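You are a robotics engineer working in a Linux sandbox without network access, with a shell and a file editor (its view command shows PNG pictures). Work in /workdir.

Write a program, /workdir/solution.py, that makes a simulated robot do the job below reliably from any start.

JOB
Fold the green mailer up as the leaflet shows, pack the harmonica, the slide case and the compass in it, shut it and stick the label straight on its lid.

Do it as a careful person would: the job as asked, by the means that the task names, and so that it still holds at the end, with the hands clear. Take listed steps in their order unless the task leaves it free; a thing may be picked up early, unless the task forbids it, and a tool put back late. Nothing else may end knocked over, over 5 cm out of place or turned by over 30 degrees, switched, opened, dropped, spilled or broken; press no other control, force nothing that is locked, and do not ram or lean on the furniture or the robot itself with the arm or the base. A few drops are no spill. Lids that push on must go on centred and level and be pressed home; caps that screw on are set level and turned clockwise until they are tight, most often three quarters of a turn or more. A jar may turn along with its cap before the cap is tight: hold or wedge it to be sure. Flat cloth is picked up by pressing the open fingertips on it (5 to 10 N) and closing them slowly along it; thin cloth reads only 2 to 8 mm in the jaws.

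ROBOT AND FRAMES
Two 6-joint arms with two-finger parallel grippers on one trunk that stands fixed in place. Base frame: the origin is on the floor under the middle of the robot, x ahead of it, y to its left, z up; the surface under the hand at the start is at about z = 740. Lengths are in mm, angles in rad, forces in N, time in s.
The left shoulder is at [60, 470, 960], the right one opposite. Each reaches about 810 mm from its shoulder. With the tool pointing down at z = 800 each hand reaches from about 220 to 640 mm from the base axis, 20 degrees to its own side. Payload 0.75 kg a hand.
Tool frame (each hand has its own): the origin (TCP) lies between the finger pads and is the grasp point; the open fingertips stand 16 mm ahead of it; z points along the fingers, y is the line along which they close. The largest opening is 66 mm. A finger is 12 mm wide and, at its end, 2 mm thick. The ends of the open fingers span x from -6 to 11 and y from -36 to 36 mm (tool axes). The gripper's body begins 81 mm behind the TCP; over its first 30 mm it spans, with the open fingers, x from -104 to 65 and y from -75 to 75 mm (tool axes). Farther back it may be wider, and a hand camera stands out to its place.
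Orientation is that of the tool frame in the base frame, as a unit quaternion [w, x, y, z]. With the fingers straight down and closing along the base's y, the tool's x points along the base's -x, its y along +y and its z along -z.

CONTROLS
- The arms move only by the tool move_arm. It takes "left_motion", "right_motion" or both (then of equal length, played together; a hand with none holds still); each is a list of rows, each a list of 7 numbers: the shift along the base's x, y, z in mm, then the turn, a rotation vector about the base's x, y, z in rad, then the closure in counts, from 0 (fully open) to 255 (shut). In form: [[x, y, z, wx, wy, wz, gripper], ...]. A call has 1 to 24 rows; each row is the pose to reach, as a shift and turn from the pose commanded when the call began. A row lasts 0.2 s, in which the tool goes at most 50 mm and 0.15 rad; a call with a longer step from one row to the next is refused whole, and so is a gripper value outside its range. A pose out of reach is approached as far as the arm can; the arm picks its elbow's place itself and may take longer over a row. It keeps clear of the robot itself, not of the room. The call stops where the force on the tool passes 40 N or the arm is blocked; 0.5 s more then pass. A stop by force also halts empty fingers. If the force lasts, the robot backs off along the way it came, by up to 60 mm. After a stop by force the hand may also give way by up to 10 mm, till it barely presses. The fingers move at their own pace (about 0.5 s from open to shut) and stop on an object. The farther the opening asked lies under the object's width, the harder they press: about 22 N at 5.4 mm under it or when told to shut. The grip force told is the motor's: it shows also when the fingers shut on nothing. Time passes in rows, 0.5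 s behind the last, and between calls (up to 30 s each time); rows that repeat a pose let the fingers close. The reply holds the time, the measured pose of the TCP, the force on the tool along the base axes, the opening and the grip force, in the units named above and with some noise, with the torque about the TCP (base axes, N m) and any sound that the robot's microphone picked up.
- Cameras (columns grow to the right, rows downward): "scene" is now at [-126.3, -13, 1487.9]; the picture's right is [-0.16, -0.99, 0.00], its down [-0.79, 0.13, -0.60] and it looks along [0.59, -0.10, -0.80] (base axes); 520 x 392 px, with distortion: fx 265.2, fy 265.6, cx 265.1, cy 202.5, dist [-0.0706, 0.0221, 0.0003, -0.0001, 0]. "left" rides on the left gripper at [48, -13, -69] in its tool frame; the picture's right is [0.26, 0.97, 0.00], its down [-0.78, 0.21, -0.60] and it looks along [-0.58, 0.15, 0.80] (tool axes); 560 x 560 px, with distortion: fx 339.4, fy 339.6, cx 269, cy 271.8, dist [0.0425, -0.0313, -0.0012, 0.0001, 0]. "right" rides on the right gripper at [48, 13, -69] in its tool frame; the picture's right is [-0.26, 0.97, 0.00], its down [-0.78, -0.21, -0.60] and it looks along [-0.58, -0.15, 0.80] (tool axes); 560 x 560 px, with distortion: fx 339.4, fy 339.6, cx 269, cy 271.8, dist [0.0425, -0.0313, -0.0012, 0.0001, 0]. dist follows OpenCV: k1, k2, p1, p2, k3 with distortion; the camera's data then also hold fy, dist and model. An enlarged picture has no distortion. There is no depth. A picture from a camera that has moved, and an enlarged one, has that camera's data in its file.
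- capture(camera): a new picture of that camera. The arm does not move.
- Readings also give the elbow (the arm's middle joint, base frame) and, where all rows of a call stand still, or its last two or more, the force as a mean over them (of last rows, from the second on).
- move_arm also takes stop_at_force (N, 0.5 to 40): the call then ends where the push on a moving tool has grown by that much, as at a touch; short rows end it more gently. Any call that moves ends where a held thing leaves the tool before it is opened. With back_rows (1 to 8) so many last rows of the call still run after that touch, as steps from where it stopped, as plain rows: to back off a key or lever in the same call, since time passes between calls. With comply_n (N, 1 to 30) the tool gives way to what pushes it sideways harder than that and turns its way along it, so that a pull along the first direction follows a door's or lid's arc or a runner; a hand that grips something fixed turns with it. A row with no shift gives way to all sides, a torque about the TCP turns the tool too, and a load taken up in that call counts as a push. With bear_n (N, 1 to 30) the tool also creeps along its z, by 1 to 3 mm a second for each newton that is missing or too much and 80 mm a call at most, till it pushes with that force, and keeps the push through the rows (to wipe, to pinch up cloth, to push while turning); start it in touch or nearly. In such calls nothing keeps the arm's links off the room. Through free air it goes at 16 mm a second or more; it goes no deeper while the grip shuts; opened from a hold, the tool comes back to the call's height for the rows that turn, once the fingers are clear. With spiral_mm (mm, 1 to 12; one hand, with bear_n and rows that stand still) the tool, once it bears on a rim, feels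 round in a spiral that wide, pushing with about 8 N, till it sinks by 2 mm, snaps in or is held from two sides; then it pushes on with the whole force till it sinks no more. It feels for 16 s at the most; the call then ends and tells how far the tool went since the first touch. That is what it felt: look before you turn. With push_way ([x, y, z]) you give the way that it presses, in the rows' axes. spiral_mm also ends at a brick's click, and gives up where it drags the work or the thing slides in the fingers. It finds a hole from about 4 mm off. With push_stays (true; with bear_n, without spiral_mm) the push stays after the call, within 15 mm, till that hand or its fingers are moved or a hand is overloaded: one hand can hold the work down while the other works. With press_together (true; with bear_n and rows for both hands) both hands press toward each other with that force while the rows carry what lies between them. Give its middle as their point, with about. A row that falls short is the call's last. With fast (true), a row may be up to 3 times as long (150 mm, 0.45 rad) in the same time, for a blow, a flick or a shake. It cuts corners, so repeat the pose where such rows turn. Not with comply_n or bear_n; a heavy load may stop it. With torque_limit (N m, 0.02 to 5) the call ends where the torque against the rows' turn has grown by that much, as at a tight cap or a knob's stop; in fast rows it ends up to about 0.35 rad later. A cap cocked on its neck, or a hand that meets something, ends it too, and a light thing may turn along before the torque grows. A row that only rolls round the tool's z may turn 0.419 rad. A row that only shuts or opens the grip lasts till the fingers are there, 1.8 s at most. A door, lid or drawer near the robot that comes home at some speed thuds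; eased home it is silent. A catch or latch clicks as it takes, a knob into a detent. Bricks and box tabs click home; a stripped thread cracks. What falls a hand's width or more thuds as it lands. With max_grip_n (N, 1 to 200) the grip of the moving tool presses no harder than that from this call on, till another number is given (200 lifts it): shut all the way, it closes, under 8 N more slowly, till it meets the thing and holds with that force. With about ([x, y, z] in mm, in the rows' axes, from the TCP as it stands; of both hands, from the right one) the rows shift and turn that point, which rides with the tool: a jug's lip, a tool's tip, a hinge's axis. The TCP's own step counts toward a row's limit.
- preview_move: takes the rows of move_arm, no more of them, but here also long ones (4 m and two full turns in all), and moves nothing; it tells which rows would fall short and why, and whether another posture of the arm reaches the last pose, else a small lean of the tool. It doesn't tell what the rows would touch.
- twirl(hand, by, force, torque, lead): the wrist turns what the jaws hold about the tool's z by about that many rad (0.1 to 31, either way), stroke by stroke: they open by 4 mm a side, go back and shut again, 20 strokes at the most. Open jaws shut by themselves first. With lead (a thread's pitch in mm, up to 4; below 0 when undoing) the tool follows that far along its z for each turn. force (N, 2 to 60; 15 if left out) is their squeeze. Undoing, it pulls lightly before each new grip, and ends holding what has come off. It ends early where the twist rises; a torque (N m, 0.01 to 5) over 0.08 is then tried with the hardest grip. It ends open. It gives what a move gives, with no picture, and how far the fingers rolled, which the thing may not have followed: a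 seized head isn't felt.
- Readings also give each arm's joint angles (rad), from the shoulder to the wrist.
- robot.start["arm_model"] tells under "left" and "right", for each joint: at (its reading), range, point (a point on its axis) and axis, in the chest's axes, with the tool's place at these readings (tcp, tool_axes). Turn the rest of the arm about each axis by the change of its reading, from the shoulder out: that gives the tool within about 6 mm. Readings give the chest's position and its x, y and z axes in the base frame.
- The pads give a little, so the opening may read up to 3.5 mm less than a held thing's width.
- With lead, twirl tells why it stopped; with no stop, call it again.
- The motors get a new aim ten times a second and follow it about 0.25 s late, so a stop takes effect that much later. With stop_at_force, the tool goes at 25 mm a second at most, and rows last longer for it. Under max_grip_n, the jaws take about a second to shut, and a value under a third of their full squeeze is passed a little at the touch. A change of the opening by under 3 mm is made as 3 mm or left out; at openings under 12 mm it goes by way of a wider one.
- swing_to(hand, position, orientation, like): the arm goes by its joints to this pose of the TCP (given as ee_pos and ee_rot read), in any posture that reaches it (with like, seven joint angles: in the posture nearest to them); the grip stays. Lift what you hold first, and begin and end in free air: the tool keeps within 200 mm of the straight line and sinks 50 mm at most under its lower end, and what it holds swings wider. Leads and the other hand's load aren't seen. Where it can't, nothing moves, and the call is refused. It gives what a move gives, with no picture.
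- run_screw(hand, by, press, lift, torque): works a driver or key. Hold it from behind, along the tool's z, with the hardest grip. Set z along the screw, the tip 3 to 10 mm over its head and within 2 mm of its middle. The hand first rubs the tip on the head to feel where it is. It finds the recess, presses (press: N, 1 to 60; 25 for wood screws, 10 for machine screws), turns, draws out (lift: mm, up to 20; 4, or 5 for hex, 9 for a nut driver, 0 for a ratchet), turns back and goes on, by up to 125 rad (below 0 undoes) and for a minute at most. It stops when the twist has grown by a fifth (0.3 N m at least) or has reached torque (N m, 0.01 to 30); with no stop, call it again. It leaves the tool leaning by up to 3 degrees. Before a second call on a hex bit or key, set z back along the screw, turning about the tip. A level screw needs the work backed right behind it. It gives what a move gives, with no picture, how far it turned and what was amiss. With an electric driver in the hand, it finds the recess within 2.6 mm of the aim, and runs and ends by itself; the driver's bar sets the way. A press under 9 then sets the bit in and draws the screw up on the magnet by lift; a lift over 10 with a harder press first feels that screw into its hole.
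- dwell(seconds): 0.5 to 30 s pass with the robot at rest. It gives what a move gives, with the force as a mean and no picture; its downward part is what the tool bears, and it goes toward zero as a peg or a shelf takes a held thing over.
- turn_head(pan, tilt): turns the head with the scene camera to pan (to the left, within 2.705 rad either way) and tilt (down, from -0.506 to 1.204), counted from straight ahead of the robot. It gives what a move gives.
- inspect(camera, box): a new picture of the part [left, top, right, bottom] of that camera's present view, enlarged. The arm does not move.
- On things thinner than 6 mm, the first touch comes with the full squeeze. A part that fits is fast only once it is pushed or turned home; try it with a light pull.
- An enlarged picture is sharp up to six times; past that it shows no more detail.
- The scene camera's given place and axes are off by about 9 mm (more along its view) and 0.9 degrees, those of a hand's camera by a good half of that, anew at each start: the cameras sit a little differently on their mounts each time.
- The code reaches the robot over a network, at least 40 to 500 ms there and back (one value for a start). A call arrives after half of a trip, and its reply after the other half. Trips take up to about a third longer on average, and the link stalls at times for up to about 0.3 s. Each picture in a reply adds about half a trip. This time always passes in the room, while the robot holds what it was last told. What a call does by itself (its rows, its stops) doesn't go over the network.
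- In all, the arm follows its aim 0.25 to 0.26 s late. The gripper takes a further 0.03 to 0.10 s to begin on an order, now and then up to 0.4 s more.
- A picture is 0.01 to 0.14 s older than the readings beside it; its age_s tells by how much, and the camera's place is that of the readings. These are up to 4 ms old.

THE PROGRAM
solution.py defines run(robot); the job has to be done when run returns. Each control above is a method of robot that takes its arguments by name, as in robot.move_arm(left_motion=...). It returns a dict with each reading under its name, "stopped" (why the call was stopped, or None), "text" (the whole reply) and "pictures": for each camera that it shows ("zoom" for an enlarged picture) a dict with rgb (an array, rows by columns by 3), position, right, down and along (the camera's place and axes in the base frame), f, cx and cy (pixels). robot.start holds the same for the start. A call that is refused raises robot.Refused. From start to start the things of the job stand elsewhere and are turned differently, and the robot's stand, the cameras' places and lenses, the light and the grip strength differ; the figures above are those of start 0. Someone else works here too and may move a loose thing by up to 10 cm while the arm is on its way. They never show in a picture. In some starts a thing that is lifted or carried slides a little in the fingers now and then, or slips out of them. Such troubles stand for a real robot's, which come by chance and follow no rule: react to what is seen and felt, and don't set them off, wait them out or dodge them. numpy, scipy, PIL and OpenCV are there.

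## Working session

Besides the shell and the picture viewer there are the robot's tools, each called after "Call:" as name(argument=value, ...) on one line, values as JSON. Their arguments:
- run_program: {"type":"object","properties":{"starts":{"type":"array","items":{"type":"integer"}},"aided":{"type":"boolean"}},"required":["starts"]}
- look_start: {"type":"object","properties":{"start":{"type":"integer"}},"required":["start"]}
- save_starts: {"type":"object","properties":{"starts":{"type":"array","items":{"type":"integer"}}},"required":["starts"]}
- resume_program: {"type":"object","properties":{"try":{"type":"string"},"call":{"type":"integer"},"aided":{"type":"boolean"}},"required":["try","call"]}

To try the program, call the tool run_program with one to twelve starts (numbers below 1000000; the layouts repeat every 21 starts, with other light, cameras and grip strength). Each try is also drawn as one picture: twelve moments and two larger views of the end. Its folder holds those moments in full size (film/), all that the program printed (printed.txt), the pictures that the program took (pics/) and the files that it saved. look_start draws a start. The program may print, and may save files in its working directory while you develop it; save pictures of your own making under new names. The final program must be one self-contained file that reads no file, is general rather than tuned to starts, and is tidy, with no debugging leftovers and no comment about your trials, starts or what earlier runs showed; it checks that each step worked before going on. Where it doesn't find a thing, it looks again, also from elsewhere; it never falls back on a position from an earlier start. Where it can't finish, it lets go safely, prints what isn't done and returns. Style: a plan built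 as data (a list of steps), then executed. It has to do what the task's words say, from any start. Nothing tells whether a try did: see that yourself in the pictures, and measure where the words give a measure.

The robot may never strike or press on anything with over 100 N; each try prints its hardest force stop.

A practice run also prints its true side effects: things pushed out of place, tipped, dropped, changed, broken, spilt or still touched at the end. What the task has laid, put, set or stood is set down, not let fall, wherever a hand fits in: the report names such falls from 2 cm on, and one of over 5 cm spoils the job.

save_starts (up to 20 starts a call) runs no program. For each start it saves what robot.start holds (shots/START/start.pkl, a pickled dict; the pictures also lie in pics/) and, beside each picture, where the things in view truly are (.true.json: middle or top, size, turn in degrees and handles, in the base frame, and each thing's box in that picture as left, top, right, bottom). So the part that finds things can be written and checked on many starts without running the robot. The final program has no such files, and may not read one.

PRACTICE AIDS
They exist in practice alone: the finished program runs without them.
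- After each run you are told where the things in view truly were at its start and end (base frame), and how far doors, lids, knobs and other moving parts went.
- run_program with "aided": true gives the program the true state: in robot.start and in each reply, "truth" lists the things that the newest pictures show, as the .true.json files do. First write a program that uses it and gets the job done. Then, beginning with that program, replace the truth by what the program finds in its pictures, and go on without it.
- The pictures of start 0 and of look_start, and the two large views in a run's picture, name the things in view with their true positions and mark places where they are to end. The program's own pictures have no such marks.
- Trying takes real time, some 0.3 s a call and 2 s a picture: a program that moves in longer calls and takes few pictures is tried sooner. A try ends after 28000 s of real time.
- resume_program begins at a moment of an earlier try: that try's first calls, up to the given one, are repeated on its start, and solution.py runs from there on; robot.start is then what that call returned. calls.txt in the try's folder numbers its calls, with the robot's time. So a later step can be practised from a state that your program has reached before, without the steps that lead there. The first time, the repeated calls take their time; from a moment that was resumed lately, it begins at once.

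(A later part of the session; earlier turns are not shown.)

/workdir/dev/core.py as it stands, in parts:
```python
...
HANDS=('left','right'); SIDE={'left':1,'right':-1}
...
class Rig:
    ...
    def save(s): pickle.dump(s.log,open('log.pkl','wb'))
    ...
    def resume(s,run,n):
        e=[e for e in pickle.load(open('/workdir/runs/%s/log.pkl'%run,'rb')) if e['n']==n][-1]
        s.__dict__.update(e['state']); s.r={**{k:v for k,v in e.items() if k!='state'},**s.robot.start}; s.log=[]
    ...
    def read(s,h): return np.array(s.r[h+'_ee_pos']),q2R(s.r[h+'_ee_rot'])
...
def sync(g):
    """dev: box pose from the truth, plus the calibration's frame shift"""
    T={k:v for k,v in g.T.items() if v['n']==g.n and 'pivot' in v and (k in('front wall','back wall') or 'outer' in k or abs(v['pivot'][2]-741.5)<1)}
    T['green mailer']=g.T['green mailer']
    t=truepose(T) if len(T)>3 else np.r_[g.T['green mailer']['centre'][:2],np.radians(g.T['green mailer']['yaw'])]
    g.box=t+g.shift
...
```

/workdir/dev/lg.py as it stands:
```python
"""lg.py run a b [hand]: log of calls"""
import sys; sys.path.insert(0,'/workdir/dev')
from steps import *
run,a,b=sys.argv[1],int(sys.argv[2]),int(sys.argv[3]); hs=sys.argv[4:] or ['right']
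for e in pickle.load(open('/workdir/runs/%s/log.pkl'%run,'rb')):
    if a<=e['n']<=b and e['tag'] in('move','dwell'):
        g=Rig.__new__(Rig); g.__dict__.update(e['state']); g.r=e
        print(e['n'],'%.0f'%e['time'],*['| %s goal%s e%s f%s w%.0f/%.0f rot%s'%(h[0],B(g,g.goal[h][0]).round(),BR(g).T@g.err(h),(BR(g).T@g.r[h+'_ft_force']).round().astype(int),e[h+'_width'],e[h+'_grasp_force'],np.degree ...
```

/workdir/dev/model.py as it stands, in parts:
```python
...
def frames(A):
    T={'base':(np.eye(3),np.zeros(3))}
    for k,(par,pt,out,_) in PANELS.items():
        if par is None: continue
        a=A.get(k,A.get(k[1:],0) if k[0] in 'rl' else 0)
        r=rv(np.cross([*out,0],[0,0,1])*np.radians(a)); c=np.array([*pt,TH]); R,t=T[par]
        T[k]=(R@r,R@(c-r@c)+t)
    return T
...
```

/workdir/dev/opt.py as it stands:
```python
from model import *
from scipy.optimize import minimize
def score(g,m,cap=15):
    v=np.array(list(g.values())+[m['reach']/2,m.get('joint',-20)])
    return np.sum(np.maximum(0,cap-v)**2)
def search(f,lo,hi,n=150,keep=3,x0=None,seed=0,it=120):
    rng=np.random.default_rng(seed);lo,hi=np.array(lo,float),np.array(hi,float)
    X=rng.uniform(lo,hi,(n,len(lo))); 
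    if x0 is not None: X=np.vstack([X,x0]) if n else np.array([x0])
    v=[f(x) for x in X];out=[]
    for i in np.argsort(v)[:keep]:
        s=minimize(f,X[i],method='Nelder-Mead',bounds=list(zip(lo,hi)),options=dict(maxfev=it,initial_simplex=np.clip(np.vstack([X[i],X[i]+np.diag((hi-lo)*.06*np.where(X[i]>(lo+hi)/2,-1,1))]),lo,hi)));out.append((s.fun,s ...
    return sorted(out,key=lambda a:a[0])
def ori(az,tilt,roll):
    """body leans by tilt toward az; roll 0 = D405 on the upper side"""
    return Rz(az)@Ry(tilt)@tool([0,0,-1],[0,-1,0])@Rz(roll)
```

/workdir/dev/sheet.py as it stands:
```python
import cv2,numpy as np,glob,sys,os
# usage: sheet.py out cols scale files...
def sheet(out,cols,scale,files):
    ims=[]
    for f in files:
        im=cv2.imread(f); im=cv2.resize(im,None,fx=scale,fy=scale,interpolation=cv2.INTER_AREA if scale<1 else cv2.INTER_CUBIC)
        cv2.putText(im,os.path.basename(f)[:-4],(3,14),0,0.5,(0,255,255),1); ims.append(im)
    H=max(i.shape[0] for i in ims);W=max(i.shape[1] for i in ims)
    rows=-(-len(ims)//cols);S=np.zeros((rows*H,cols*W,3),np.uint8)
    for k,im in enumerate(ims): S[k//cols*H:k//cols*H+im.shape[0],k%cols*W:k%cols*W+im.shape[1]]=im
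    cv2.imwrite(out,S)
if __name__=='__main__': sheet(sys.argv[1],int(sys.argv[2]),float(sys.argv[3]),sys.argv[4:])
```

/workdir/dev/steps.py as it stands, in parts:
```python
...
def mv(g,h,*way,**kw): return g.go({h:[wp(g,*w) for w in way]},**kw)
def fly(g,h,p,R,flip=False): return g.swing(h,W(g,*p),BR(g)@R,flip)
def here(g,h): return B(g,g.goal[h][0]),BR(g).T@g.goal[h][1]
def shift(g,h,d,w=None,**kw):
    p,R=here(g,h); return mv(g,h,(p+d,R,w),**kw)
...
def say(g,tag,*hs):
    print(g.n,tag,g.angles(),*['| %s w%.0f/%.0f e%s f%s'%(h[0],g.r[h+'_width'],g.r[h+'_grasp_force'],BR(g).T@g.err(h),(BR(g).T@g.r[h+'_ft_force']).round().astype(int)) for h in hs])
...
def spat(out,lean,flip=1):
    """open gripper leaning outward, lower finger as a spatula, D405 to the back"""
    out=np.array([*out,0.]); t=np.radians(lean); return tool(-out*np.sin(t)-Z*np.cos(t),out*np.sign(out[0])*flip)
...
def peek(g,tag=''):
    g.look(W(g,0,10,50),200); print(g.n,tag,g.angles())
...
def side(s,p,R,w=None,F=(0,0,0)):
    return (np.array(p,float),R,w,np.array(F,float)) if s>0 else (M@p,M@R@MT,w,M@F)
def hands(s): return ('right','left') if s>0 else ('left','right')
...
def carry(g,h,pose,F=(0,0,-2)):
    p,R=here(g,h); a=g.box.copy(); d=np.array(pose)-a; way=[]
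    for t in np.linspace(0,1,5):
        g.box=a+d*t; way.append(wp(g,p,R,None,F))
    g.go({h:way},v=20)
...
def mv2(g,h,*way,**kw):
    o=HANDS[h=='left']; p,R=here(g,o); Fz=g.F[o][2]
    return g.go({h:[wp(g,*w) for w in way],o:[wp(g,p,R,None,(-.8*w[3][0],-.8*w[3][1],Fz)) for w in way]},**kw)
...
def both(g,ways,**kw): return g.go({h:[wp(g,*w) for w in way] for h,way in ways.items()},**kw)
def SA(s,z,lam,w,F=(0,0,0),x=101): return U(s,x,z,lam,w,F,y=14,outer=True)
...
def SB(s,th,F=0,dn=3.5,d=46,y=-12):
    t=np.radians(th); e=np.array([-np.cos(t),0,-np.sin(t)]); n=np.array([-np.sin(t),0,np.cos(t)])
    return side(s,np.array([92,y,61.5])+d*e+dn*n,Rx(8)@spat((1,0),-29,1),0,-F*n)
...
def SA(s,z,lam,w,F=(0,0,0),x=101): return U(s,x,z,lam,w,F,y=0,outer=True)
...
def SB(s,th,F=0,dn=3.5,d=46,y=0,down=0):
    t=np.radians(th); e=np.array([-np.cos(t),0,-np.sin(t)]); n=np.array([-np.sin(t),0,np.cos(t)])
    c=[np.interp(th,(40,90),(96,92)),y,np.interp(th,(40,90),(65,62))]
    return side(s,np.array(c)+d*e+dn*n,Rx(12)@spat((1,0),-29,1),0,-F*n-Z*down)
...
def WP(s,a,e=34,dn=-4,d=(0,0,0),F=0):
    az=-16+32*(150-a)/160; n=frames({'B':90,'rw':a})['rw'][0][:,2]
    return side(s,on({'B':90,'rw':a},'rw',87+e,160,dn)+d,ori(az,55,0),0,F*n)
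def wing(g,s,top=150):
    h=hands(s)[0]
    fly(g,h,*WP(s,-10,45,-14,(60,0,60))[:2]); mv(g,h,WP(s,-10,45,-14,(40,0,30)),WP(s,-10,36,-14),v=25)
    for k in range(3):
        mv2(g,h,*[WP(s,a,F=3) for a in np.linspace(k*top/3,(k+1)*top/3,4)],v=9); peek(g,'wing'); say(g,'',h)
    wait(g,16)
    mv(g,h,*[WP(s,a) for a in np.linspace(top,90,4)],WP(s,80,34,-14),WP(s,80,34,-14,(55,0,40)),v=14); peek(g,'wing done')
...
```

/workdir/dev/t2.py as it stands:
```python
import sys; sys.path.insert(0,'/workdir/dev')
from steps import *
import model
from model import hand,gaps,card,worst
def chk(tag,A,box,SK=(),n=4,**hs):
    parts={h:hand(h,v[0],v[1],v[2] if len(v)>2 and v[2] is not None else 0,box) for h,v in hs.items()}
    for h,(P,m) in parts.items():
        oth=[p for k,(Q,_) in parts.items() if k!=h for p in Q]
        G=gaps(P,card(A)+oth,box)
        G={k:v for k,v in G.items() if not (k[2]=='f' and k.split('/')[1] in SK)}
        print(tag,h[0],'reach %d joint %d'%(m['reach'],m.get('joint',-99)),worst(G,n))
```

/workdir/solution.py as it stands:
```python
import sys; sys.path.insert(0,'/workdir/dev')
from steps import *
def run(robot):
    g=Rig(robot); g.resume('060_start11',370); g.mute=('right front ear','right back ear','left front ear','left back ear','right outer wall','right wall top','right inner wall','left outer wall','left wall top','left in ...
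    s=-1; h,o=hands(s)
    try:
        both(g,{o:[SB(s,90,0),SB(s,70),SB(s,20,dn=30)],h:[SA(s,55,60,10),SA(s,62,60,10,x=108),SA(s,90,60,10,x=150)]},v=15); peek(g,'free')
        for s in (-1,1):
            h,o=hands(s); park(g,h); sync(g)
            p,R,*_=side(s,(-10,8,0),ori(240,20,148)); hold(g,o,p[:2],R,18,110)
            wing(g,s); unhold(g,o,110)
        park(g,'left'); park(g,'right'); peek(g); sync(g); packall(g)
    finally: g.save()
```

Call:
resume_program(try="060_start11", call=370, aided=true)

```text
start 11: the program crashed; ended at 1066 s after 19 calls; force stops 0; side effects: ml box left inner is still touched; picture: runs/062_start11/film.png
truly, at the start (base frame, mm): green mailer middle [356.0, -4.0, 741.0], turned -90.0 degrees; harmonica middle [379.0, -297.0, 757.0], turned 5.0 degrees; green mailer inside top [360.0, -4.0, 743.0], turned -90.0 degrees; slide case middle [365.0, -468.0, 756.0], turned 6.0 degrees; compass middle [402.0, -382.0, 756.0], turned -18.0 degrees; label middle [367.0, 372.0, 815.0], turned -97.0 degrees; green mailer front wall middle [271.0, -4.0, 741.0], turned to 0.0 degrees (shut 90.0, open 0.0); green mailer left front ear middle [272.0, 116.0, 741.0], turned to -0.0 degrees (shut 90.0, open 0.0); green mailer left outer wall middle [357.0, 123.0, 741.0], turned to -0.0 degrees (shut 90.0, open 0.0); green mailer right front ear middle [271.0, -123.0, 741.0], turned to -0.0 degrees (shut 90.0, open 0.0); green mailer back wall middle [442.0, -5.0, 741.0], turned to -0.0 degrees (shut 90.0, open 0.0); green mailer right outer wall middle [355.0, -132.0, 741.0], turned to -0.0 degrees (shut 90.0, open 0.0); green mailer left wall top middle [357.0, 156.0, 741.0], turned to 0.0 degrees (shut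 90.0, open 0.0); green mailer left back ear middle [441.0, 115.0, 741.0], turned to 0.0 degrees (shut 90.0, open 0.0); green mailer right wall top middle [355.0, -164.0, 741.0], turned to 0.0 degrees (shut 90.0, open 0.0); green mailer left inner wall middle [357.0, 187.0, 741.0], turned to 0.0 degrees (shut 90.0, open 0.0)
truly, at the end (base frame, mm): green mailer middle [261.0, -381.0, 965.0], turned -170.0 degrees; harmonica middle [378.0, -297.0, 757.0], turned 5.0 degrees; green mailer inside top [261.0, -385.0, 963.0], turned -170.0 degrees; slide case middle [365.0, -468.0, 756.0], turned 6.0 degrees; compass middle [402.0, -382.0, 756.0], turned -18.0 degrees; label middle [367.0, 372.0, 815.0], turned -97.0 degrees; green mailer left inner wall middle [356.0, -385.0, 951.0], turned to 85.6 degrees (shut 90.0, open 0.0); green mailer left outer wall middle [363.0, -383.0, 948.0], turned to 89.5 degrees (shut 90.0, open 0.0); green mailer left front ear middle [363.0, -359.0, 969.0], turned to 89.5 degrees (shut 90.0, open 0.0); green mailer left wall top middle [371.0, -402.0, 968.0], turned to 93.6 degrees (shut 90.0, open 0.0); green mailer left back ear middle [355.0, -406.0, 928.0], turned to 89.5 degrees (shut 90.0, open 0.0); green mailer front wall middle [279.0, -357.0, 1021.0], turned to 89.4 degrees (shut 90.0, open 0.0); green mailer back wall middle [265.0, -442.0, 948.0], turned to 90.6 degrees (shut 90.0, open 0.0); green mailer left lid wing middle [397.0, -478.0, 965.0], turned to -1.1 degrees (shut 90.0, open 0.0); green mailer lid middle [298.0, -495.0, 1004.0], turned to -0.2 degrees (shut 90.0, open 0.0); green mailer right inner wall middle [189.0, -416.0, 1019.0], turned to 99.6 degrees (shut 90.0, open 0.0)
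truly, parts that move: green mailer front wall turns from 90 (shut) to 0 (open) degrees: 0 at the start, 0 to 89.4 on the way, 89.4 at the end; green mailer left front ear turns from 90 (shut) to 0 (open) degrees: -0 at the start, -0 to 91.8 on the way, 89.5 at the end; green mailer left outer wall turns from 90 (shut) to 0 (open) degrees: -0 at the start, -0 to 90.6 on the way, 89.5 at the end; green mailer right front ear turns from 90 (shut) to 0 (open) degrees: -0 at the start, -0 to -0 on the way, -0 at the end; green mailer back wall turns from 90 (shut) to 0 (open) degrees: -0 at the start, -0 to 90.7 on the way, 90.6 at the end; green mailer right outer wall turns from 90 (shut) to 0 (open) degrees: -0 at the start, -0 to 90.4 on the way, 89.6 at the end; green mailer left wall top turns from 90 (shut) to 0 (open) degrees: 0 at the start, 0 to 95 on the way, 93.6 at the end; green mailer left back ear turns from 90 (shut) to 0 (open) degrees: 0 at the start, 0 to 89.5 on the way, 89.5 at the end
372 free box 366,-112,796,-89/5 
380 wing box 364,-210,762,-98/12 
380  box 364,-210,762,-98/12  | l w0/0 e[ 4.8 -8.1 -2.4] f[ 5  5 -4]
382 wing box 364,-210,762,-98/12 
382  box 364,-210,762,-98/12  | l w0/0 e[ 1.4 -3.3  0. ] f[ 1  2 -3]
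384 wing box 364,-210,762,-98/12 
384  box 364,-210,762,-98/12  | l w0/0 e[-2.6  5.5  2.3] f[-5 -4  2]
387 wing done box 362,-209,762,-98/12 
Traceback (most recent call last):
  File "solution.py", line 10, in run
    p,R,*_=side(s,(-10,8,0),ori(240,20,148)); hold(g,o,p[:2],R,18,110)
                                              ~~~~^^^^^^^^^^^^^^^^^^^^
  File "/workdir/dev/steps.py", line 19, in hold
    fly(g,h,p+Z*high,R); mv(g,h,(p+Z*high*.7,R,0),(p+Z*6,R),v=25)
    ~~~^^^^^^^^^^^^^^^^
  File "/workdir/dev/steps.py", line 8, in fly
    def fly(g,h,p,R,flip=False): return g.swing(h,W(g,*p),BR(g)@R,flip)
                                        ~~~~~~~^^^^^^^^^^^^^^^^^^^^^^^^
  File "/workdir/dev/core.py", line 67, in swing
    p=np.array(p,float); q=ik(h,p-R@TIP,R)[0][int(flip)]-s.off[h]; d=np.sign(q-s.q(h))
                           ~~~~~~~~~~~~~~~~~~^^^^^^^^^^^
TypeError: 'NoneType' object is not subscriptable
```

```bash
cd /workdir; python dev/lg.py 062_start11 370 376 right left | cut -c1-220; ls runs/062_start11/film/; python dev/sheet.py pics/a.png 2 0.9 $(ls runs/062_start11/pics/*zoom.png | tail -6 | head -2)
```

```text
371 1018 | r goal[-43.  -0.  77.] e[ 0.7  0.  -2.3] f[-6  4 -4] w0/0 rot[-0.  -0.1  0. ] | l goal[-148.    0.   94.] e[-1.8 -3.2 -3.3] f[ 3  3 -6] w10/0 rot[-0.5  0.2 -0.1]
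375 1025 | r goal[10.  8. 11.] e[-2.5  2.3  7.4] f[ 0 -3 16] w0/0 rot[ 0.3  1.  -0.3] | l goal[-306.  -17.  200.] e[1.  1.2 0.6] f[ 3  2 -2] w10/0 rot[ 0.2  0.1 -0.3]
376 1028 | r goal[10.  8.  5.] e[-0.4  3.5  6.8] f[-2  4 27] w1/4 rot[ 0.6  0.7 -0.2] | l goal[-306.  -17.  200.] e[1.3 1.1 1.6] f[ 2  2 -2] w10/0 rot[ 0.2  0.1 -0.3]
00_986s.png
01_986s.png
02_986s.png
03_1039s.png
04_1039s.png
05_1039s.png
06_1039s.png
07_1039s.png
08_1039s.png
09_1066s.png
10_1066s.png
11_1066s.png
```

View /workdir/runs/062_start11/film.png

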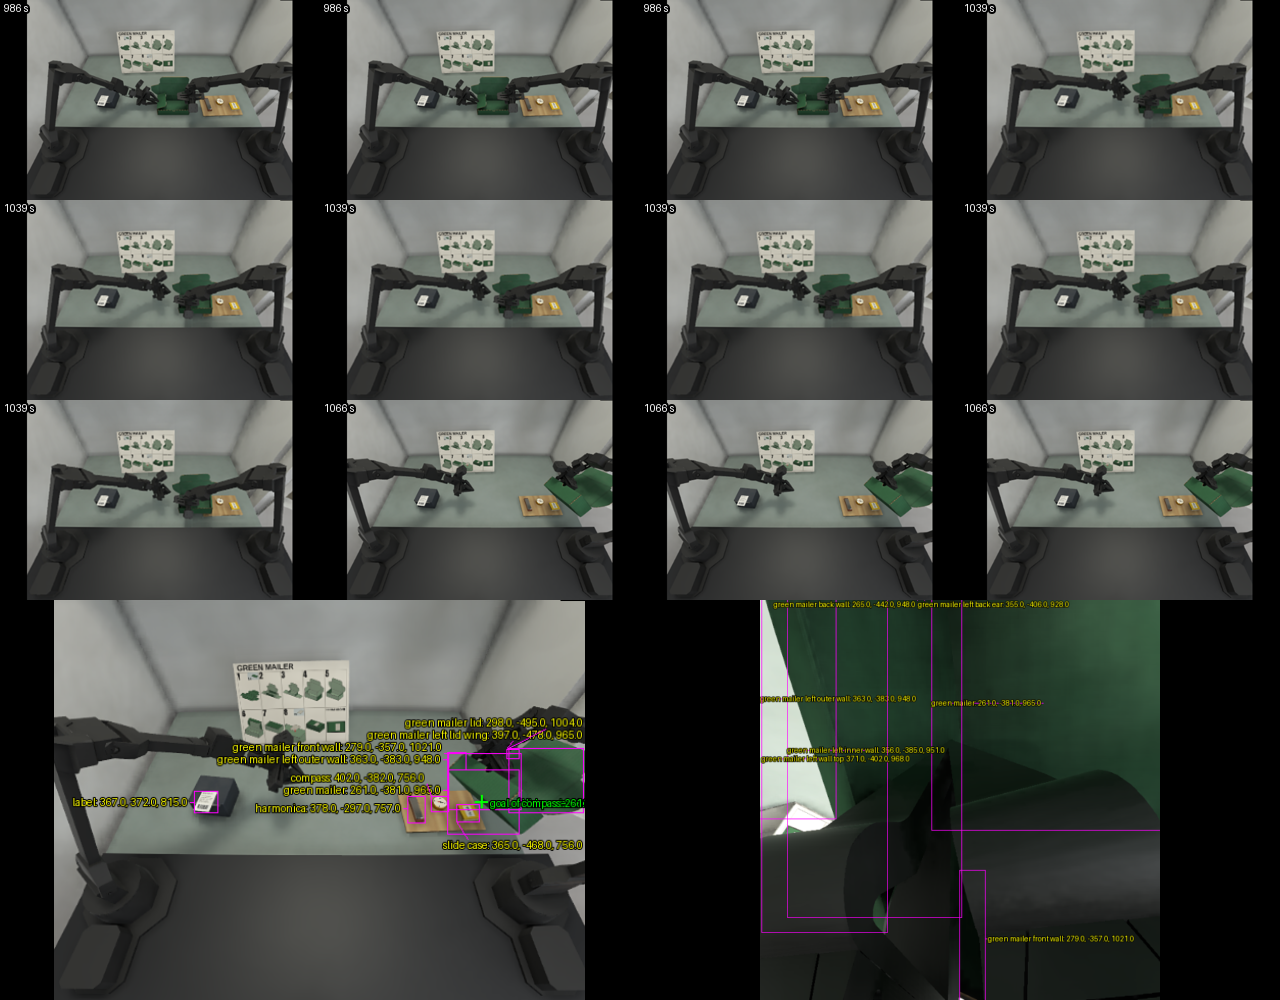

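```bash
cd /workdir
python - <<'E'
s=open('solution.py').read()
s=s.replace("""        both(g,{o:[SB(s,90,0),SB(s,70),SB(s,20,dn=30)],h:[SA(s,55,60,10),SA(s,62,60,10,x=108),SA(s,90,60,10,x=150)]},v=15); peek(g,'free')
""","""        both(g,{o:[SB(s,90,0)],h:[SA(s,51,60,10,(0,0,-25))]},v=5); say(g,'relax',o,h)
        for dn in (12,22,32): mv(g,o,SB(s,90,0,dn,d=44),v=5); say(g,'pull',o,h)
        mv(g,o,SB(s,20,dn=30),v=15); say(g,'up',o,h)
        mv(g,h,SA(s,55,60,10),SA(s,62,60,10,x=108),SA(s,90,60,10,x=150),v=15); peek(g,'free')
        if g.T['green mailer']['centre'][2]>745: return
""")
open('solution.py','w').write(s)
E
```

```text
(no output)
```

Call:
resume_program(try="060_start11", call=370, aided=true)

```text
start 11: the program ran to its end; ended at 1209 s after 96 calls; force stops 0; side effects: none; picture: runs/063_start11/film.png
truly, at the start (base frame, mm): green mailer middle [356.0, -4.0, 741.0], turned -90.0 degrees; harmonica middle [379.0, -297.0, 757.0], turned 5.0 degrees; green mailer inside top [360.0, -4.0, 743.0], turned -90.0 degrees; slide case middle [365.0, -468.0, 756.0], turned 6.0 degrees; compass middle [402.0, -382.0, 756.0], turned -18.0 degrees; label middle [367.0, 372.0, 815.0], turned -97.0 degrees; green mailer front wall middle [271.0, -4.0, 741.0], turned to 0.0 degrees (shut 90.0, open 0.0); green mailer left front ear middle [272.0, 116.0, 741.0], turned to -0.0 degrees (shut 90.0, open 0.0); green mailer left outer wall middle [357.0, 123.0, 741.0], turned to -0.0 degrees (shut 90.0, open 0.0); green mailer right front ear middle [271.0, -123.0, 741.0], turned to -0.0 degrees (shut 90.0, open 0.0); green mailer back wall middle [442.0, -5.0, 741.0], turned to -0.0 degrees (shut 90.0, open 0.0); green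 mailer right outer wall middle [355.0, -132.0, 741.0], turned to -0.0 degrees (shut 90.0, open 0.0); green mailer left wall top middle [357.0, 156.0, 741.0], turned to 0.0 degrees (shut 90.0, open 0.0); green mailer left back ear middle [441.0, 115.0, 741.0], turned to 0.0 degrees (shut 90.0, open 0.0); green mailer right wall top middle [355.0, -164.0, 741.0], turned to 0.0 degrees (shut 90.0, open 0.0); green mailer left inner wall middle [357.0, 187.0, 741.0], turned to 0.0 degrees (shut 90.0, open 0.0)
truly, at the end (base frame, mm): green mailer middle [549.0, -41.0, 741.0], turned -51.0 degrees; harmonica middle [494.0, -141.0, 749.0], turned 110.0 degrees; green mailer inside top [552.0, -38.0, 743.0], turned -51.0 degrees; slide case middle [434.0, -134.0, 748.0], turned -61.0 degrees; compass middle [464.0, -190.0, 748.0], turned 58.0 degrees; label middle [367.0, 372.0, 815.0], turned -97.0 degrees; green mailer tuck flap middle [520.0, -64.0, 898.0], turned to 1.3 degrees (shut 90.0, open 0.0); green mailer front wall middle [505.0, -76.0, 770.0], turned to 90.7 degrees (shut 90.0, open 0.0); green mailer right front ear middle [584.0, -134.0, 769.0], turned to 89.5 degrees (shut 90.0, open 0.0); green mailer right wall top middle [609.0, -115.0, 800.0], turned to 88.6 degrees (shut 90.0, open 0.0); green mailer right lid wing middle [633.0, -112.0, 842.0], turned to -9.1 degrees (shut 90.0, open 0.0); green mailer lid middle [564.0, -29.0, 840.0], turned to 43.1 degrees (shut 90.0, open 0.0); green mailer right inner wall middle [606.0, -112.0, 771.0], turned to 90.7 degrees (shut 90.0, open 0.0); green mailer right outer wall middle [611.0, -117.0, 771.0], turned to 89.5 degrees (shut 90.0, open 0.0); green mailer right back ear middle [633.0, -95.0, 769.0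], turned to 89.5 degrees (shut 90.0, open 0.0); green mailer left wall top middle [489.0, 34.0, 799.0], turned to 94.3 degrees (shut 90.0, open 0.0)
truly, parts that move: green mailer front wall turns from 90 (shut) to 0 (open) degrees: 0 at the start, 0 to 90.7 on the way, 90.7 at the end; green mailer left front ear turns from 90 (shut) to 0 (open) degrees: -0 at the start, -0 to 89.5 on the way, 89.5 at the end; green mailer left outer wall turns from 90 (shut) to 0 (open) degrees: -0 at the start, -0 to 89.7 on the way, 89.6 at the end; green mailer right front ear turns from 90 (shut) to 0 (open) degrees: -0 at the start, -0 to 89.5 on the way, 89.5 at the end; green mailer back wall turns from 90 (shut) to 0 (open) degrees: -0 at the start, -0 to 91.3 on the way, 90.2 at the end; green mailer right outer wall turns from 90 (shut) to 0 (open) degrees: -0 at the start, -0 to 89.6 on the way, 89.5 at the end; green mailer left wall top turns from 90 (shut) to 0 (open) degrees: 0 at the start, 0 to 95 on the way, 94.3 at the end; green mailer left back ear turns from 90 (shut) to 0 (open) degrees: 0 at the start, 0 to 89.5 on the way, 89.5 at the end
371 relax box 361,-65,748,-90/4  | r w0/22 e[-2.1 -3.8 -4.2] f[-12   6   1] | l w15/12 e[-1.4 -7.8 -1.5] f[ 5  0 14]
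372 pull box 356,-71,773,-93/19  | r w0/20 e[ 1.1 -1.  -1.5] f[-6  4 -4] | l w12/12 e[-4.2 -7.1 -2.6] f[-2 -1 16]
373 pull box 356,-71,774,-93/20  | r w0/19 e[ 0.3 -0.8 -1. ] f[-5  5 -3] | l w12/13 e[-4.6 -6.9 -2.8] f[-3 -1 17]
374 pull box 356,-71,775,-93/20  | r w0/20 e[ 0.6 -1.4 -1.3] f[-6  5 -5] | l w12/13 e[-4.9 -6.8 -3.1] f[-3 -1 15]
  [375] stopped in row 5 (left hand): the held thing left the tool
376 up box 363,-87,741,-85/0  | r w0/20 e[0.8 0.4 6.9] f[-1  1 -4] | l w10/0 e[-10.7 -11.3 -19. ] f[ 4  2 -3]
378 free box 363,-87,741,-85/0 
386 wing box 359,-87,741,-79/0 lw=12
386  box 359,-87,741,-79/0 lw=12 | l w0/9 e[-1.7 -1.7 -3.1] f[ 2  8 -4]
388 wing box 357,-87,741,-77/0 lw=19
388  box 357,-87,741,-77/0 lw=19 | l w0/9 e[-2.2  8.4 -0.4] f[-7  1  2]
390 wing box 357,-87,741,-77/0 lw=22 L=12
390  box 357,-87,741,-77/0 lw=22 L=12 | l w0/9 e[-7.  15.2  1.7] f[-10  -1   4]
393 wing done box 356,-87,741,-76/0 lw=9 L=6
402 wing box 459,-149,742,-60/0 lw=-14 L=73 rw=-21 tuck flap=5
402  box 459,-149,742,-60/0 lw=-14 L=73 rw=-21 tuck flap=5 | r w0/20 e[-2.8 -3.9 -3.2] f[ 0  7 -3]
404 wing box 459,-149,742,-61/0 lw=-14 L=73 rw=-21 tuck flap=5
404  box 459,-149,742,-61/0 lw=-14 L=73 rw=-21 tuck flap=5 | r w0/19 e[-2.9 -2.6 -1.6] f[ 0  7 -3]
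406 wing box 458,-150,742,-61/0 lw=-14 L=73 rw=-21 tuck flap=5
406  box 458,-150,742,-61/0 lw=-14 L=73 rw=-21 tuck flap=5 | r w0/20 e[ 1.5  2.2 -0.5] f[-2  7 -3]
409 wing done box 458,-150,742,-61/0 lw=-14 L=73 rw=-21 tuck flap=5
413  box 461,-154,742,-61/0 L=43 rw=-10
419 pick box 461,-154,742,-61/0 L=43 rw=-10 | r w26/11 e[ 1.5  1.7 -0.2] f[-1 -3  2]
423  box 541,-53,741,-55/0 L=59 rw=-12 tuck flap=2
424 down box 549,-41,742,-51/0 L=64 rw=-15 tuck flap=3 | r w26/12 e[-0.1  0.6  0.3] f[ 2 -6  3]
427  box 549,-41,741,-51/0 L=43 rw=-9
harmonica [ 4.8 37.8  9. ] 110.0 0
438 pick box 549,-41,741,-51/0 L=43 | r w53/12 e[-1.6 -1.5 -0.9] f[2 1 0]
445  box 549,-41,741,-51/0 L=43
446 down box 549,-41,741,-51/0 L=43 | r w53/12 e[-0.   0.4  0.4] f[ 2 -7  1]
449  box 549,-41,741,-51/0 L=43 rw=-9
slide case [-30.4 -11.3   8. ] -61.0 0
458 pick box 549,-41,741,-51/0  | r w48/12 e[2.2 0.7 0.7] f[-2 -5  1]
462  box 549,-41,741,-51/0 L=43 rw=-9
463 down box 549,-41,741,-51/0 L=43 rw=-9 | r w48/12 e[ 0.1 -1.2 -1.6] f[ 0 -6  2]
466  box 549,-41,741,-51/0 L=43 rw=-9
compass [ 33.2 -12.1   8. ] 58.0 0
```

```bash
cd /workdir; python dev/lg.py 063_start11 379 402 right left | cut -c1-200; python dev/sheet.py pics/a.png 3 0.66 $(ls runs/063_start11/pics/*zoom.png | tail -19 | head -6)
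```

```text
381 1034 | r goal[10.  8. 11.] e[ 1.3 -0.8  0.3] f[-1  2  2] w0/20 rot[ 0.  -0.2  0.2] | l goal[-281.    9.  200.] e[0.6 1.1 0.8] f[ 2  3 -2] w10/0 rot[ 0.3  0.2 -0.3]
382 1037 | r goal[10.  8.  5.] e[ 2.3 -1.9 -0.8] f[-4  4 26] w0/20 rot[-0.   0.  -0.2] | l goal[-281.    9.  200.] e[0.9 1.4 1.4] f[ 3  2 -2] w10/0 rot[ 0.4  0.1 -0.3]
384 1041 | r goal[10.  8.  5.] e[ 2.4 -2.1 -0.7] f[-2  3 19] w0/19 rot[-0.1 -0.  -0.3] | l goal[-120.   77.  105.] e[-2.3  1.4 -2.9] f[-4 -5  2] w0/9 rot[ 0.4  0.3 -0. ]
385 1043 | r goal[10.  8.  5.] e[ 1.4 -2.9 -0.3] f[ 4 -4 11] w0/19 rot[-0.2 -0.2 -0.1] | l goal[-112.   33.  105.] e[-1.7 -1.7 -3.1] f[ 2  8 -4] w0/9 rot[-0.1  0.3 -0.3]
387 1046 | r goal[10.  8.  5.] e[ 1.1 -4.1 -0.7] f[ 2  1 18] w0/20 rot[-0.3 -0.2 -0.3] | l goal[-85.  22. 105.] e[-2.2  8.4 -0.4] f[-7  1  2] w0/9 rot[0.8 0.1 0.6]
389 1049 | r goal[10.  8.  5.] e[ 1.1 -4.5 -0.9] f[-2  3 25] w0/19 rot[-0.2 -0.3  0.1] | l goal[-60.  36. 105.] e[-7.  15.2  1.7] f[-10  -1   4] w0/9 rot[0.6 0.2 1.3]
391 1066 | r goal[10.  8.  5.] e[ 1.2 -4.6 -0.8] f[ 1  2 26] w0/20 rot[-0.1 -0.1  0.1] | l goal[-60.  36. 105.] e[-4.9 15.3  1.5] f[-4  2  3] w0/9 rot[0.6 0.1 1.5]
392 1069 | r goal[10.  8.  5.] e[ 1.2 -4.9 -0.7] f[ 0  2 25] w0/20 rot[-0.2 -0.2  0.1] | l goal[-162.   25.  145.] e[-0.4 -1.1 -3.7] f[ 6  4 -4] w0/9 rot[-0.3  0.5 -0. ]
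394 1073 | r goal[ 10.   8. 115.] e[-0.8  0.6 -0.6] f[ 1 -1 -4] w0/19 rot[-0.   0.1  0.1] | l goal[-162.   25.  145.] e[-1.8 -1.8 -3.1] f[ 3  4 -3] w0/9 rot[-0.4  0.5 -0.2]
397 1080 | r goal[254. -53. 200.] e[ 0.8 -2.1 -2.1] f[1 5 0] w0/19 rot[-0.7 -0.3 -0.1] | l goal[-10.   8.  11.] e[ 1.6 -2.   3.9] f[ 0 -1  6] w0/10 rot[ 0.  -0.4 -0.3]
398 1082 | r goal[254. -53. 200.] e[ 0.8 -2.4 -2. ] f[0 4 0] w0/20 rot[-0.6 -0.3 -0.1] | l goal[-10.   8.   5.] e[-1.6 -3.2 -2.4] f[ 0  1 21] w0/9 rot[-0.1  0.2 -0.1]
400 1086 | r goal[120.  77. 105.] e[ 3.2 -2.2 -0.5] f[0 2 4] w0/20 rot[ 0.1 -0.2  0.3] | l goal[-10.   8.   5.] e[-1.6 -3.2 -2.4] f[ 2  1 18] w0/9 rot[-0.3  0.2 -0.1]
401 1089 | r goal[112.  33. 105.] e[-2.8 -3.9 -3.2] f[ 0  7 -3] w0/20 rot[-0.6 -0.2  1.1] | l goal[-10.   8.   5.] e[-1.7 -3.2 -2.4] f[-10  -1   9] w0/9 rot[-0.4  0.3  0.2]
```

View /workdir/pics/a.png

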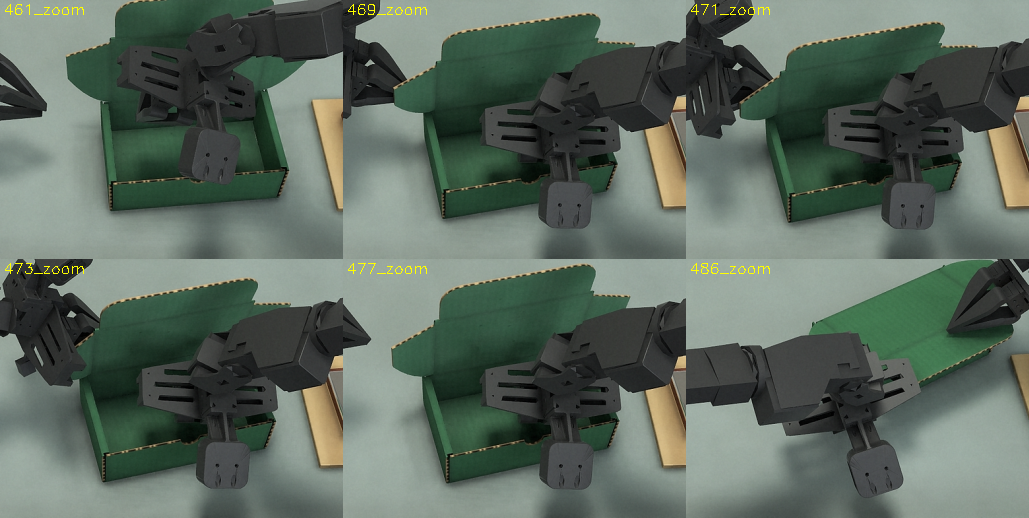

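```bash
cd /workdir
cat >> dev/steps.py <<'E'
RT=Rx(12)@spat((1,0),0,1)
def hold2(g,h,xy=(0,-6),F=22):
    s=-SIDE[h]; R=side(s,Z,RT)[1]; p=np.r_[xy,4]
    mv(g,h,(p+[0,-45,130],R,66),(p+[0,-2,10],R),v=25); mv(g,h,(p,R),(p,R,66,-Z*F),v=3)
def unhold2(g,h):
    s=-SIDE[h]; p,R=here(g,h); mv(g,h,(p,R),(p+[0,-45,130],R),(np.array([s*250,-70,170]),R),v=35)
def enter2(g,h):
    s=-SIDE[h]; R=side(s,Z,RT)[1]; fly(g,h,(s*270,-70,170),R)
E
cat > solution.py <<'E'
import sys; sys.path.insert(0,'/workdir/dev')
from steps import *
def run(robot):
    g=Rig(robot); g.resume('063_start11',378); g.mute=('right front ear','right back ear','left front ear','left back ear','right outer wall','right wall top','right inner wall','left outer wall','left wall top','left inner wall','front wall','back wall')
    try:
        shift(g,'left',(-90,0,60)); shift(g,'right',(30,-40,50)); sync(g)
        hold2(g,'right',F=10); carry(g,'right',np.r_[368,0,-np.pi/2]+g.shift,(0,0,-10)); peek(g,'moved'); sync(g)
        p,R=here(g,'right'); mv(g,'right',(p,R,66,-Z*22))
        wing(g,-1); shift(g,'left',(-90,0,30)); unhold2(g,'right')
        enter2(g,'left'); peek(g); sync(g); hold2(g,'left'); wing(g,1); shift(g,'right',(90,0,30)); unhold2(g,'left'); peek(g,'end')
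    finally: g.save()
E
python - <<'E'
s=open('/workdir/dev/steps.py').read()
s=s.replace("ori(az,55,0),0,F*n)","ori(az,55,0),0,F*n-F*.5*frames({'B':90,'rw':a})['rw'][0][:,0]*(a<60))")
s=s.replace("fly(g,h,*WP(s,-10,45,-14,(60,0,60))[:2]); mv(g,h,WP(s,-10,45,-14,(40,0,30))","fly(g,h,*WP(s,-10,45,-14,(110,-20,60))[:2]); mv(g,h,WP(s,-10,45,-14,(40,0,30))")
s=s.replace("""    o=HANDS[h=='left']; p,R=here(g,o); Fz=g.F[o][2]""","""    o=HANDS[h=='left']; p,R=here(g,o); Fz=g.F[o][2]""")
open('/workdir/dev/steps.py','w').write(s)
E
python dev/dry.py
cat > dev/t1.py <<'E'
from t2 import *
D={'F':90,'B':90,'fe':90,'be':90,'o':90,'t':80,'i':100}
for box in((368,0,-np.pi/2),):
 for s in (1,):
  h,o=hands(s); c='rl'[s<0]; d='lr'[s<0]
  for a in (0,90,120,150):
    A={**D,c+'w':a,d+'w':90}
    chk('s%d a%d'%(s,a),A,box,SK=(c+'w','base'),n=3,**{o:side(-s,(0,-6,4),RT,66),h:WP(s,a)})
E
python dev/t1.py
```

```text
dry done
s1 a0 l reach 60 joint 18 l:f+/F=5 l:f-/F=5 l:rail/lw=16
s1 a0 r reach 146 joint 34 r:f+/L=25 r:f-/L=25 r:f+/ri=39
s1 a90 l reach 60 joint 18 l:f+/F=5 l:f-/F=5 l:rail/rw=16
s1 a90 r reach 216 joint 43 r:f-/L=21 r:f+/l:rail=26 r:f-/T=29
s1 a120 l reach 60 joint 18 l:f+/F=5 l:f-/F=5 l:rail/lw=16
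s1 a120 r reach 218 joint 43 r:f-/L=16 r:f-/T=19 r:f+/l:rail=21
s1 a150 l reach 60 joint 18 l:f+/F=5 l:f-/F=5 l:rail/lw=16
s1 a150 r reach 212 joint 43 r:f-/L=7 r:f-/T=12 r:f+/L=18
```

Call:
resume_program(try="063_start11", call=378, aided=true)

```text
start 11: the program ran to its end; ended at 1134 s after 38 calls; force stops 0; side effects: none; picture: runs/064_start11/film.png
truly, at the start (base frame, mm): green mailer middle [356.0, -4.0, 741.0], turned -90.0 degrees; harmonica middle [379.0, -297.0, 757.0], turned 5.0 degrees; green mailer inside top [360.0, -4.0, 743.0], turned -90.0 degrees; slide case middle [365.0, -468.0, 756.0], turned 6.0 degrees; compass middle [402.0, -382.0, 756.0], turned -18.0 degrees; label middle [367.0, 372.0, 815.0], turned -97.0 degrees; green mailer front wall middle [271.0, -4.0, 741.0], turned to 0.0 degrees (shut 90.0, open 0.0); green mailer left front ear middle [272.0, 116.0, 741.0], turned to -0.0 degrees (shut 90.0, open 0.0); green mailer left outer wall middle [357.0, 123.0, 741.0], turned to -0.0 degrees (shut 90.0, open 0.0); green mailer right front ear middle [271.0, -123.0, 741.0], turned to -0.0 degrees (shut 90.0, open 0.0); green mailer back wall middle [442.0, -5.0, 741.0], turned to -0.0 degrees (shut 90.0, open 0.0); green mailer right outer wall middle [355.0, -132.0, 741.0], turned to -0.0 degrees (shut 90.0, open 0.0); green mailer left wall top middle [357.0, 156.0, 741.0], turned to 0.0 degrees (shut 90.0, open 0.0); green mailer left back ear middle [441.0, 115.0, 741.0], turned to 0.0 degrees (shut 90.0, open 0.0); green mailer right wall top middle [355.0, -164.0, 741.0], turned to 0.0 degrees (shut 90.0, open 0.0); green mailer left inner wall middle [357.0, 187.0, 741.0], turned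 to 0.0 degrees (shut 90.0, open 0.0)
truly, at the end (base frame, mm): green mailer middle [348.0, -27.0, 741.0], turned -89.0 degrees; harmonica middle [378.0, -297.0, 757.0], turned 5.0 degrees; green mailer inside top [352.0, -27.0, 743.0], turned -89.0 degrees; slide case middle [365.0, -468.0, 756.0], turned 6.0 degrees; compass middle [402.0, -382.0, 756.0], turned -18.0 degrees; label middle [367.0, 372.0, 815.0], turned -97.0 degrees; green mailer right lid wing middle [388.0, -114.0, 856.0], turned to 90.6 degrees (shut 90.0, open 0.0); green mailer left lid wing middle [400.0, 81.0, 856.0], turned to 15.7 degrees (shut 90.0, open 0.0); keepsake board middle [382.0, -382.0, 744.0], turned 2.0 degrees; green mailer left wall top middle [346.0, 68.0, 799.0], turned to 94.3 degrees (shut 90.0, open 0.0); green mailer right wall top middle [350.0, -123.0, 800.0], turned to 79.8 degrees (shut 90.0, open 0.0); green mailer left front ear middle [314.0, 67.0, 769.0], turned to 89.5 degrees (shut 90.0, open 0.0); green mailer left outer wall middle [346.0, 71.0, 771.0], turned to 89.5 degrees (shut 90.0, open 0.0); green mailer right outer wall middle [350.0, -126.0, 771.0], turned to 89.6 degrees (shut 90.0, open 0.0); green mailer left inner wall middle [346.0, 64.0, 770.0], turned to 84.9 degrees (shut 90.0, open 0.0); green mailer right back ear middle [382.0, -122.0, 770.0], turned to 89.5 degrees (shut 90.0, open 0.0)
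truly, parts that move: green mailer front wall turns from 90 (shut) to 0 (open) degrees: 0 at the start, 0 to 89.5 on the way, 89.5 at the end; green mailer left front ear turns from 90 (shut) to 0 (open) degrees: -0 at the start, -0 to 89.5 on the way, 89.5 at the end; green mailer left outer wall turns from 90 (shut) to 0 (open) degrees: -0 at the start, -0 to 89.7 on the way, 89.5 at the end; green mailer right front ear turns from 90 (shut) to 0 (open) degrees: -0 at the start, -0 to 89.5 on the way, 89.5 at the end; green mailer back wall turns from 90 (shut) to 0 (open) degrees: -0 at the start, -0 to 91.3 on the way, 89.1 at the end; green mailer right outer wall turns from 90 (shut) to 0 (open) degrees: -0 at the start, -0 to 89.6 on the way, 89.6 at the end; green mailer left wall top turns from 90 (shut) to 0 (open) degrees: 0 at the start, 0 to 94.9 on the way, 94.3 at the end; green mailer left back ear turns from 90 (shut) to 0 (open) degrees: 0 at the start, 0 to 89.5 on the way, 89.5 at the end
384 moved box 361,-36,741,-93/0 
389 wing box 357,-33,742,-90/0 lw=14 L=11
389  box 357,-33,742,-90/0 lw=14 L=11 | l w0/5 e[-1.5  1.9 -1.2] f[-1 10 -4]
391 wing box 356,-33,741,-90/0 lw=26 L=12
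391  box 356,-33,741,-90/0 lw=26 L=12 | l w0/6 e[-11.2  15.2   0.4] f[-6 10 -2]
393 wing box 355,-35,741,-91/0 lw=33 L=12
393  box 355,-35,741,-91/0 lw=33 L=12 | l w0/5 e[-13.1  19.6   2.7] f[-11   1   3]
396 wing done box 350,-30,741,-88/0 lw=16
400  box 351,-28,741,-89/0 lw=16
406 wing box 350,-27,741,-89/0 rw=36
406  box 350,-27,741,-89/0 rw=36 | r w0/10 e[ 1.6 -0.9 -1.9] f[1 8 0]
408 wing box 350,-27,741,-89/0 rw=101
408  box 350,-27,741,-89/0 rw=101 | r w0/11 e[ 0.7 -1.3 -2.5] f[ 0  6 -4]
410 wing box 350,-27,741,-89/0 L=-4 rw=148
410  box 350,-27,741,-89/0 L=-4 rw=148 | r w0/10 e[1.1 3.7 1.7] f[ 5 -5  3]
413 wing done box 350,-27,741,-89/0 rw=91
416 end box 348,-27,741,-89/0 lw=16 rw=91
```

```bash
cd /workdir; python dev/lg.py 064_start11 381 393 right left | cut -c1-200; python dev/sheet.py pics/a.png 3 0.66 $(ls runs/064_start11/pics/*zoom.png | tail -11 | awk 'NR<=4||NR==7||NR==9')
```

```text
381 1035 | r goal[-0. -8. 14.] e[-3.4  2.2 10. ] f[ 5 -4  2] w66/0 rot[0.9 1.3 0.5] | l goal[-256.   26.  154.] e[2.8 1.1 5.6] f[ 3  4 -4] w10/0 rot[ 0.2 -0.3 -0.2]
382 1038 | r goal[ 0. -6.  4.] e[ 3.6 -3.3  0.3] f[0 0 4] w66/0 rot[-0.1  0.2 -0.2] | l goal[-256.   26.  154.] e[2.7 0.8 6. ] f[ 3  3 -4] w10/0 rot[ 0.3 -0.4 -0.2]
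383 1040 | r goal[ 0. -6.  4.] e[ 3.3 -0.7  1. ] f[10 -5  5] w66/0 rot[-0.1  0.1 -0.3] | l goal[-171.   -2.  154.] e[2.5 0.9 6.2] f[ 3  3 -3] w10/0 rot[ 0.2 -0.4 -0.2]
385 1042 | r goal[-37.  -0.   4.] e[ 3.1 -0.9  0.5] f[-6  4 18] w66/0 rot[-0.1  0.  -0.6] | l goal[-207.   -4.  154.] e[2.3 0.9 6.5] f[ 1  2 -3] w10/0 rot[ 0.4 -0.3 -0.3]
387 1047 | r goal[-37.  -0.   4.] e[ 3.5 -0.9  0.3] f[-9  4 19] w66/0 rot[-0.2 -0.  -0.6] | l goal[-120.   77.  105.] e[-1.2  0.7 -2.1] f[-3 -6  2] w0/5 rot[0.1 0.4 0.2]
388 1049 | r goal[-37.  -0.   4.] e[ 0.7 -4.   1. ] f[3 0 6] w65/0 rot[-0.3  0.4 -0.1] | l goal[-112.   33.  105.] e[-1.5  1.9 -1.2] f[-1 10 -4] w0/5 rot[0.  0.5 0.3]
390 1052 | r goal[-37.  -0.   4.] e[ 0.9 -4.6  0.2] f[ 3  1 12] w65/0 rot[-0.4  0.3 -0. ] | l goal[-85.  22. 105.] e[-11.2  15.2   0.4] f[-6 10 -2] w0/6 rot[0.1 0.1 2.2]
392 1055 | r goal[-37.  -0.   4.] e[ 2.4 -5.7  0.2] f[ 2  3 22] w65/0 rot[-0.4  0.  -0.6] | l goal[-60.  36. 105.] e[-13.1  19.6   2.7] f[-11   1   3] w0/5 rot[0.5 0.1 2.5]
```

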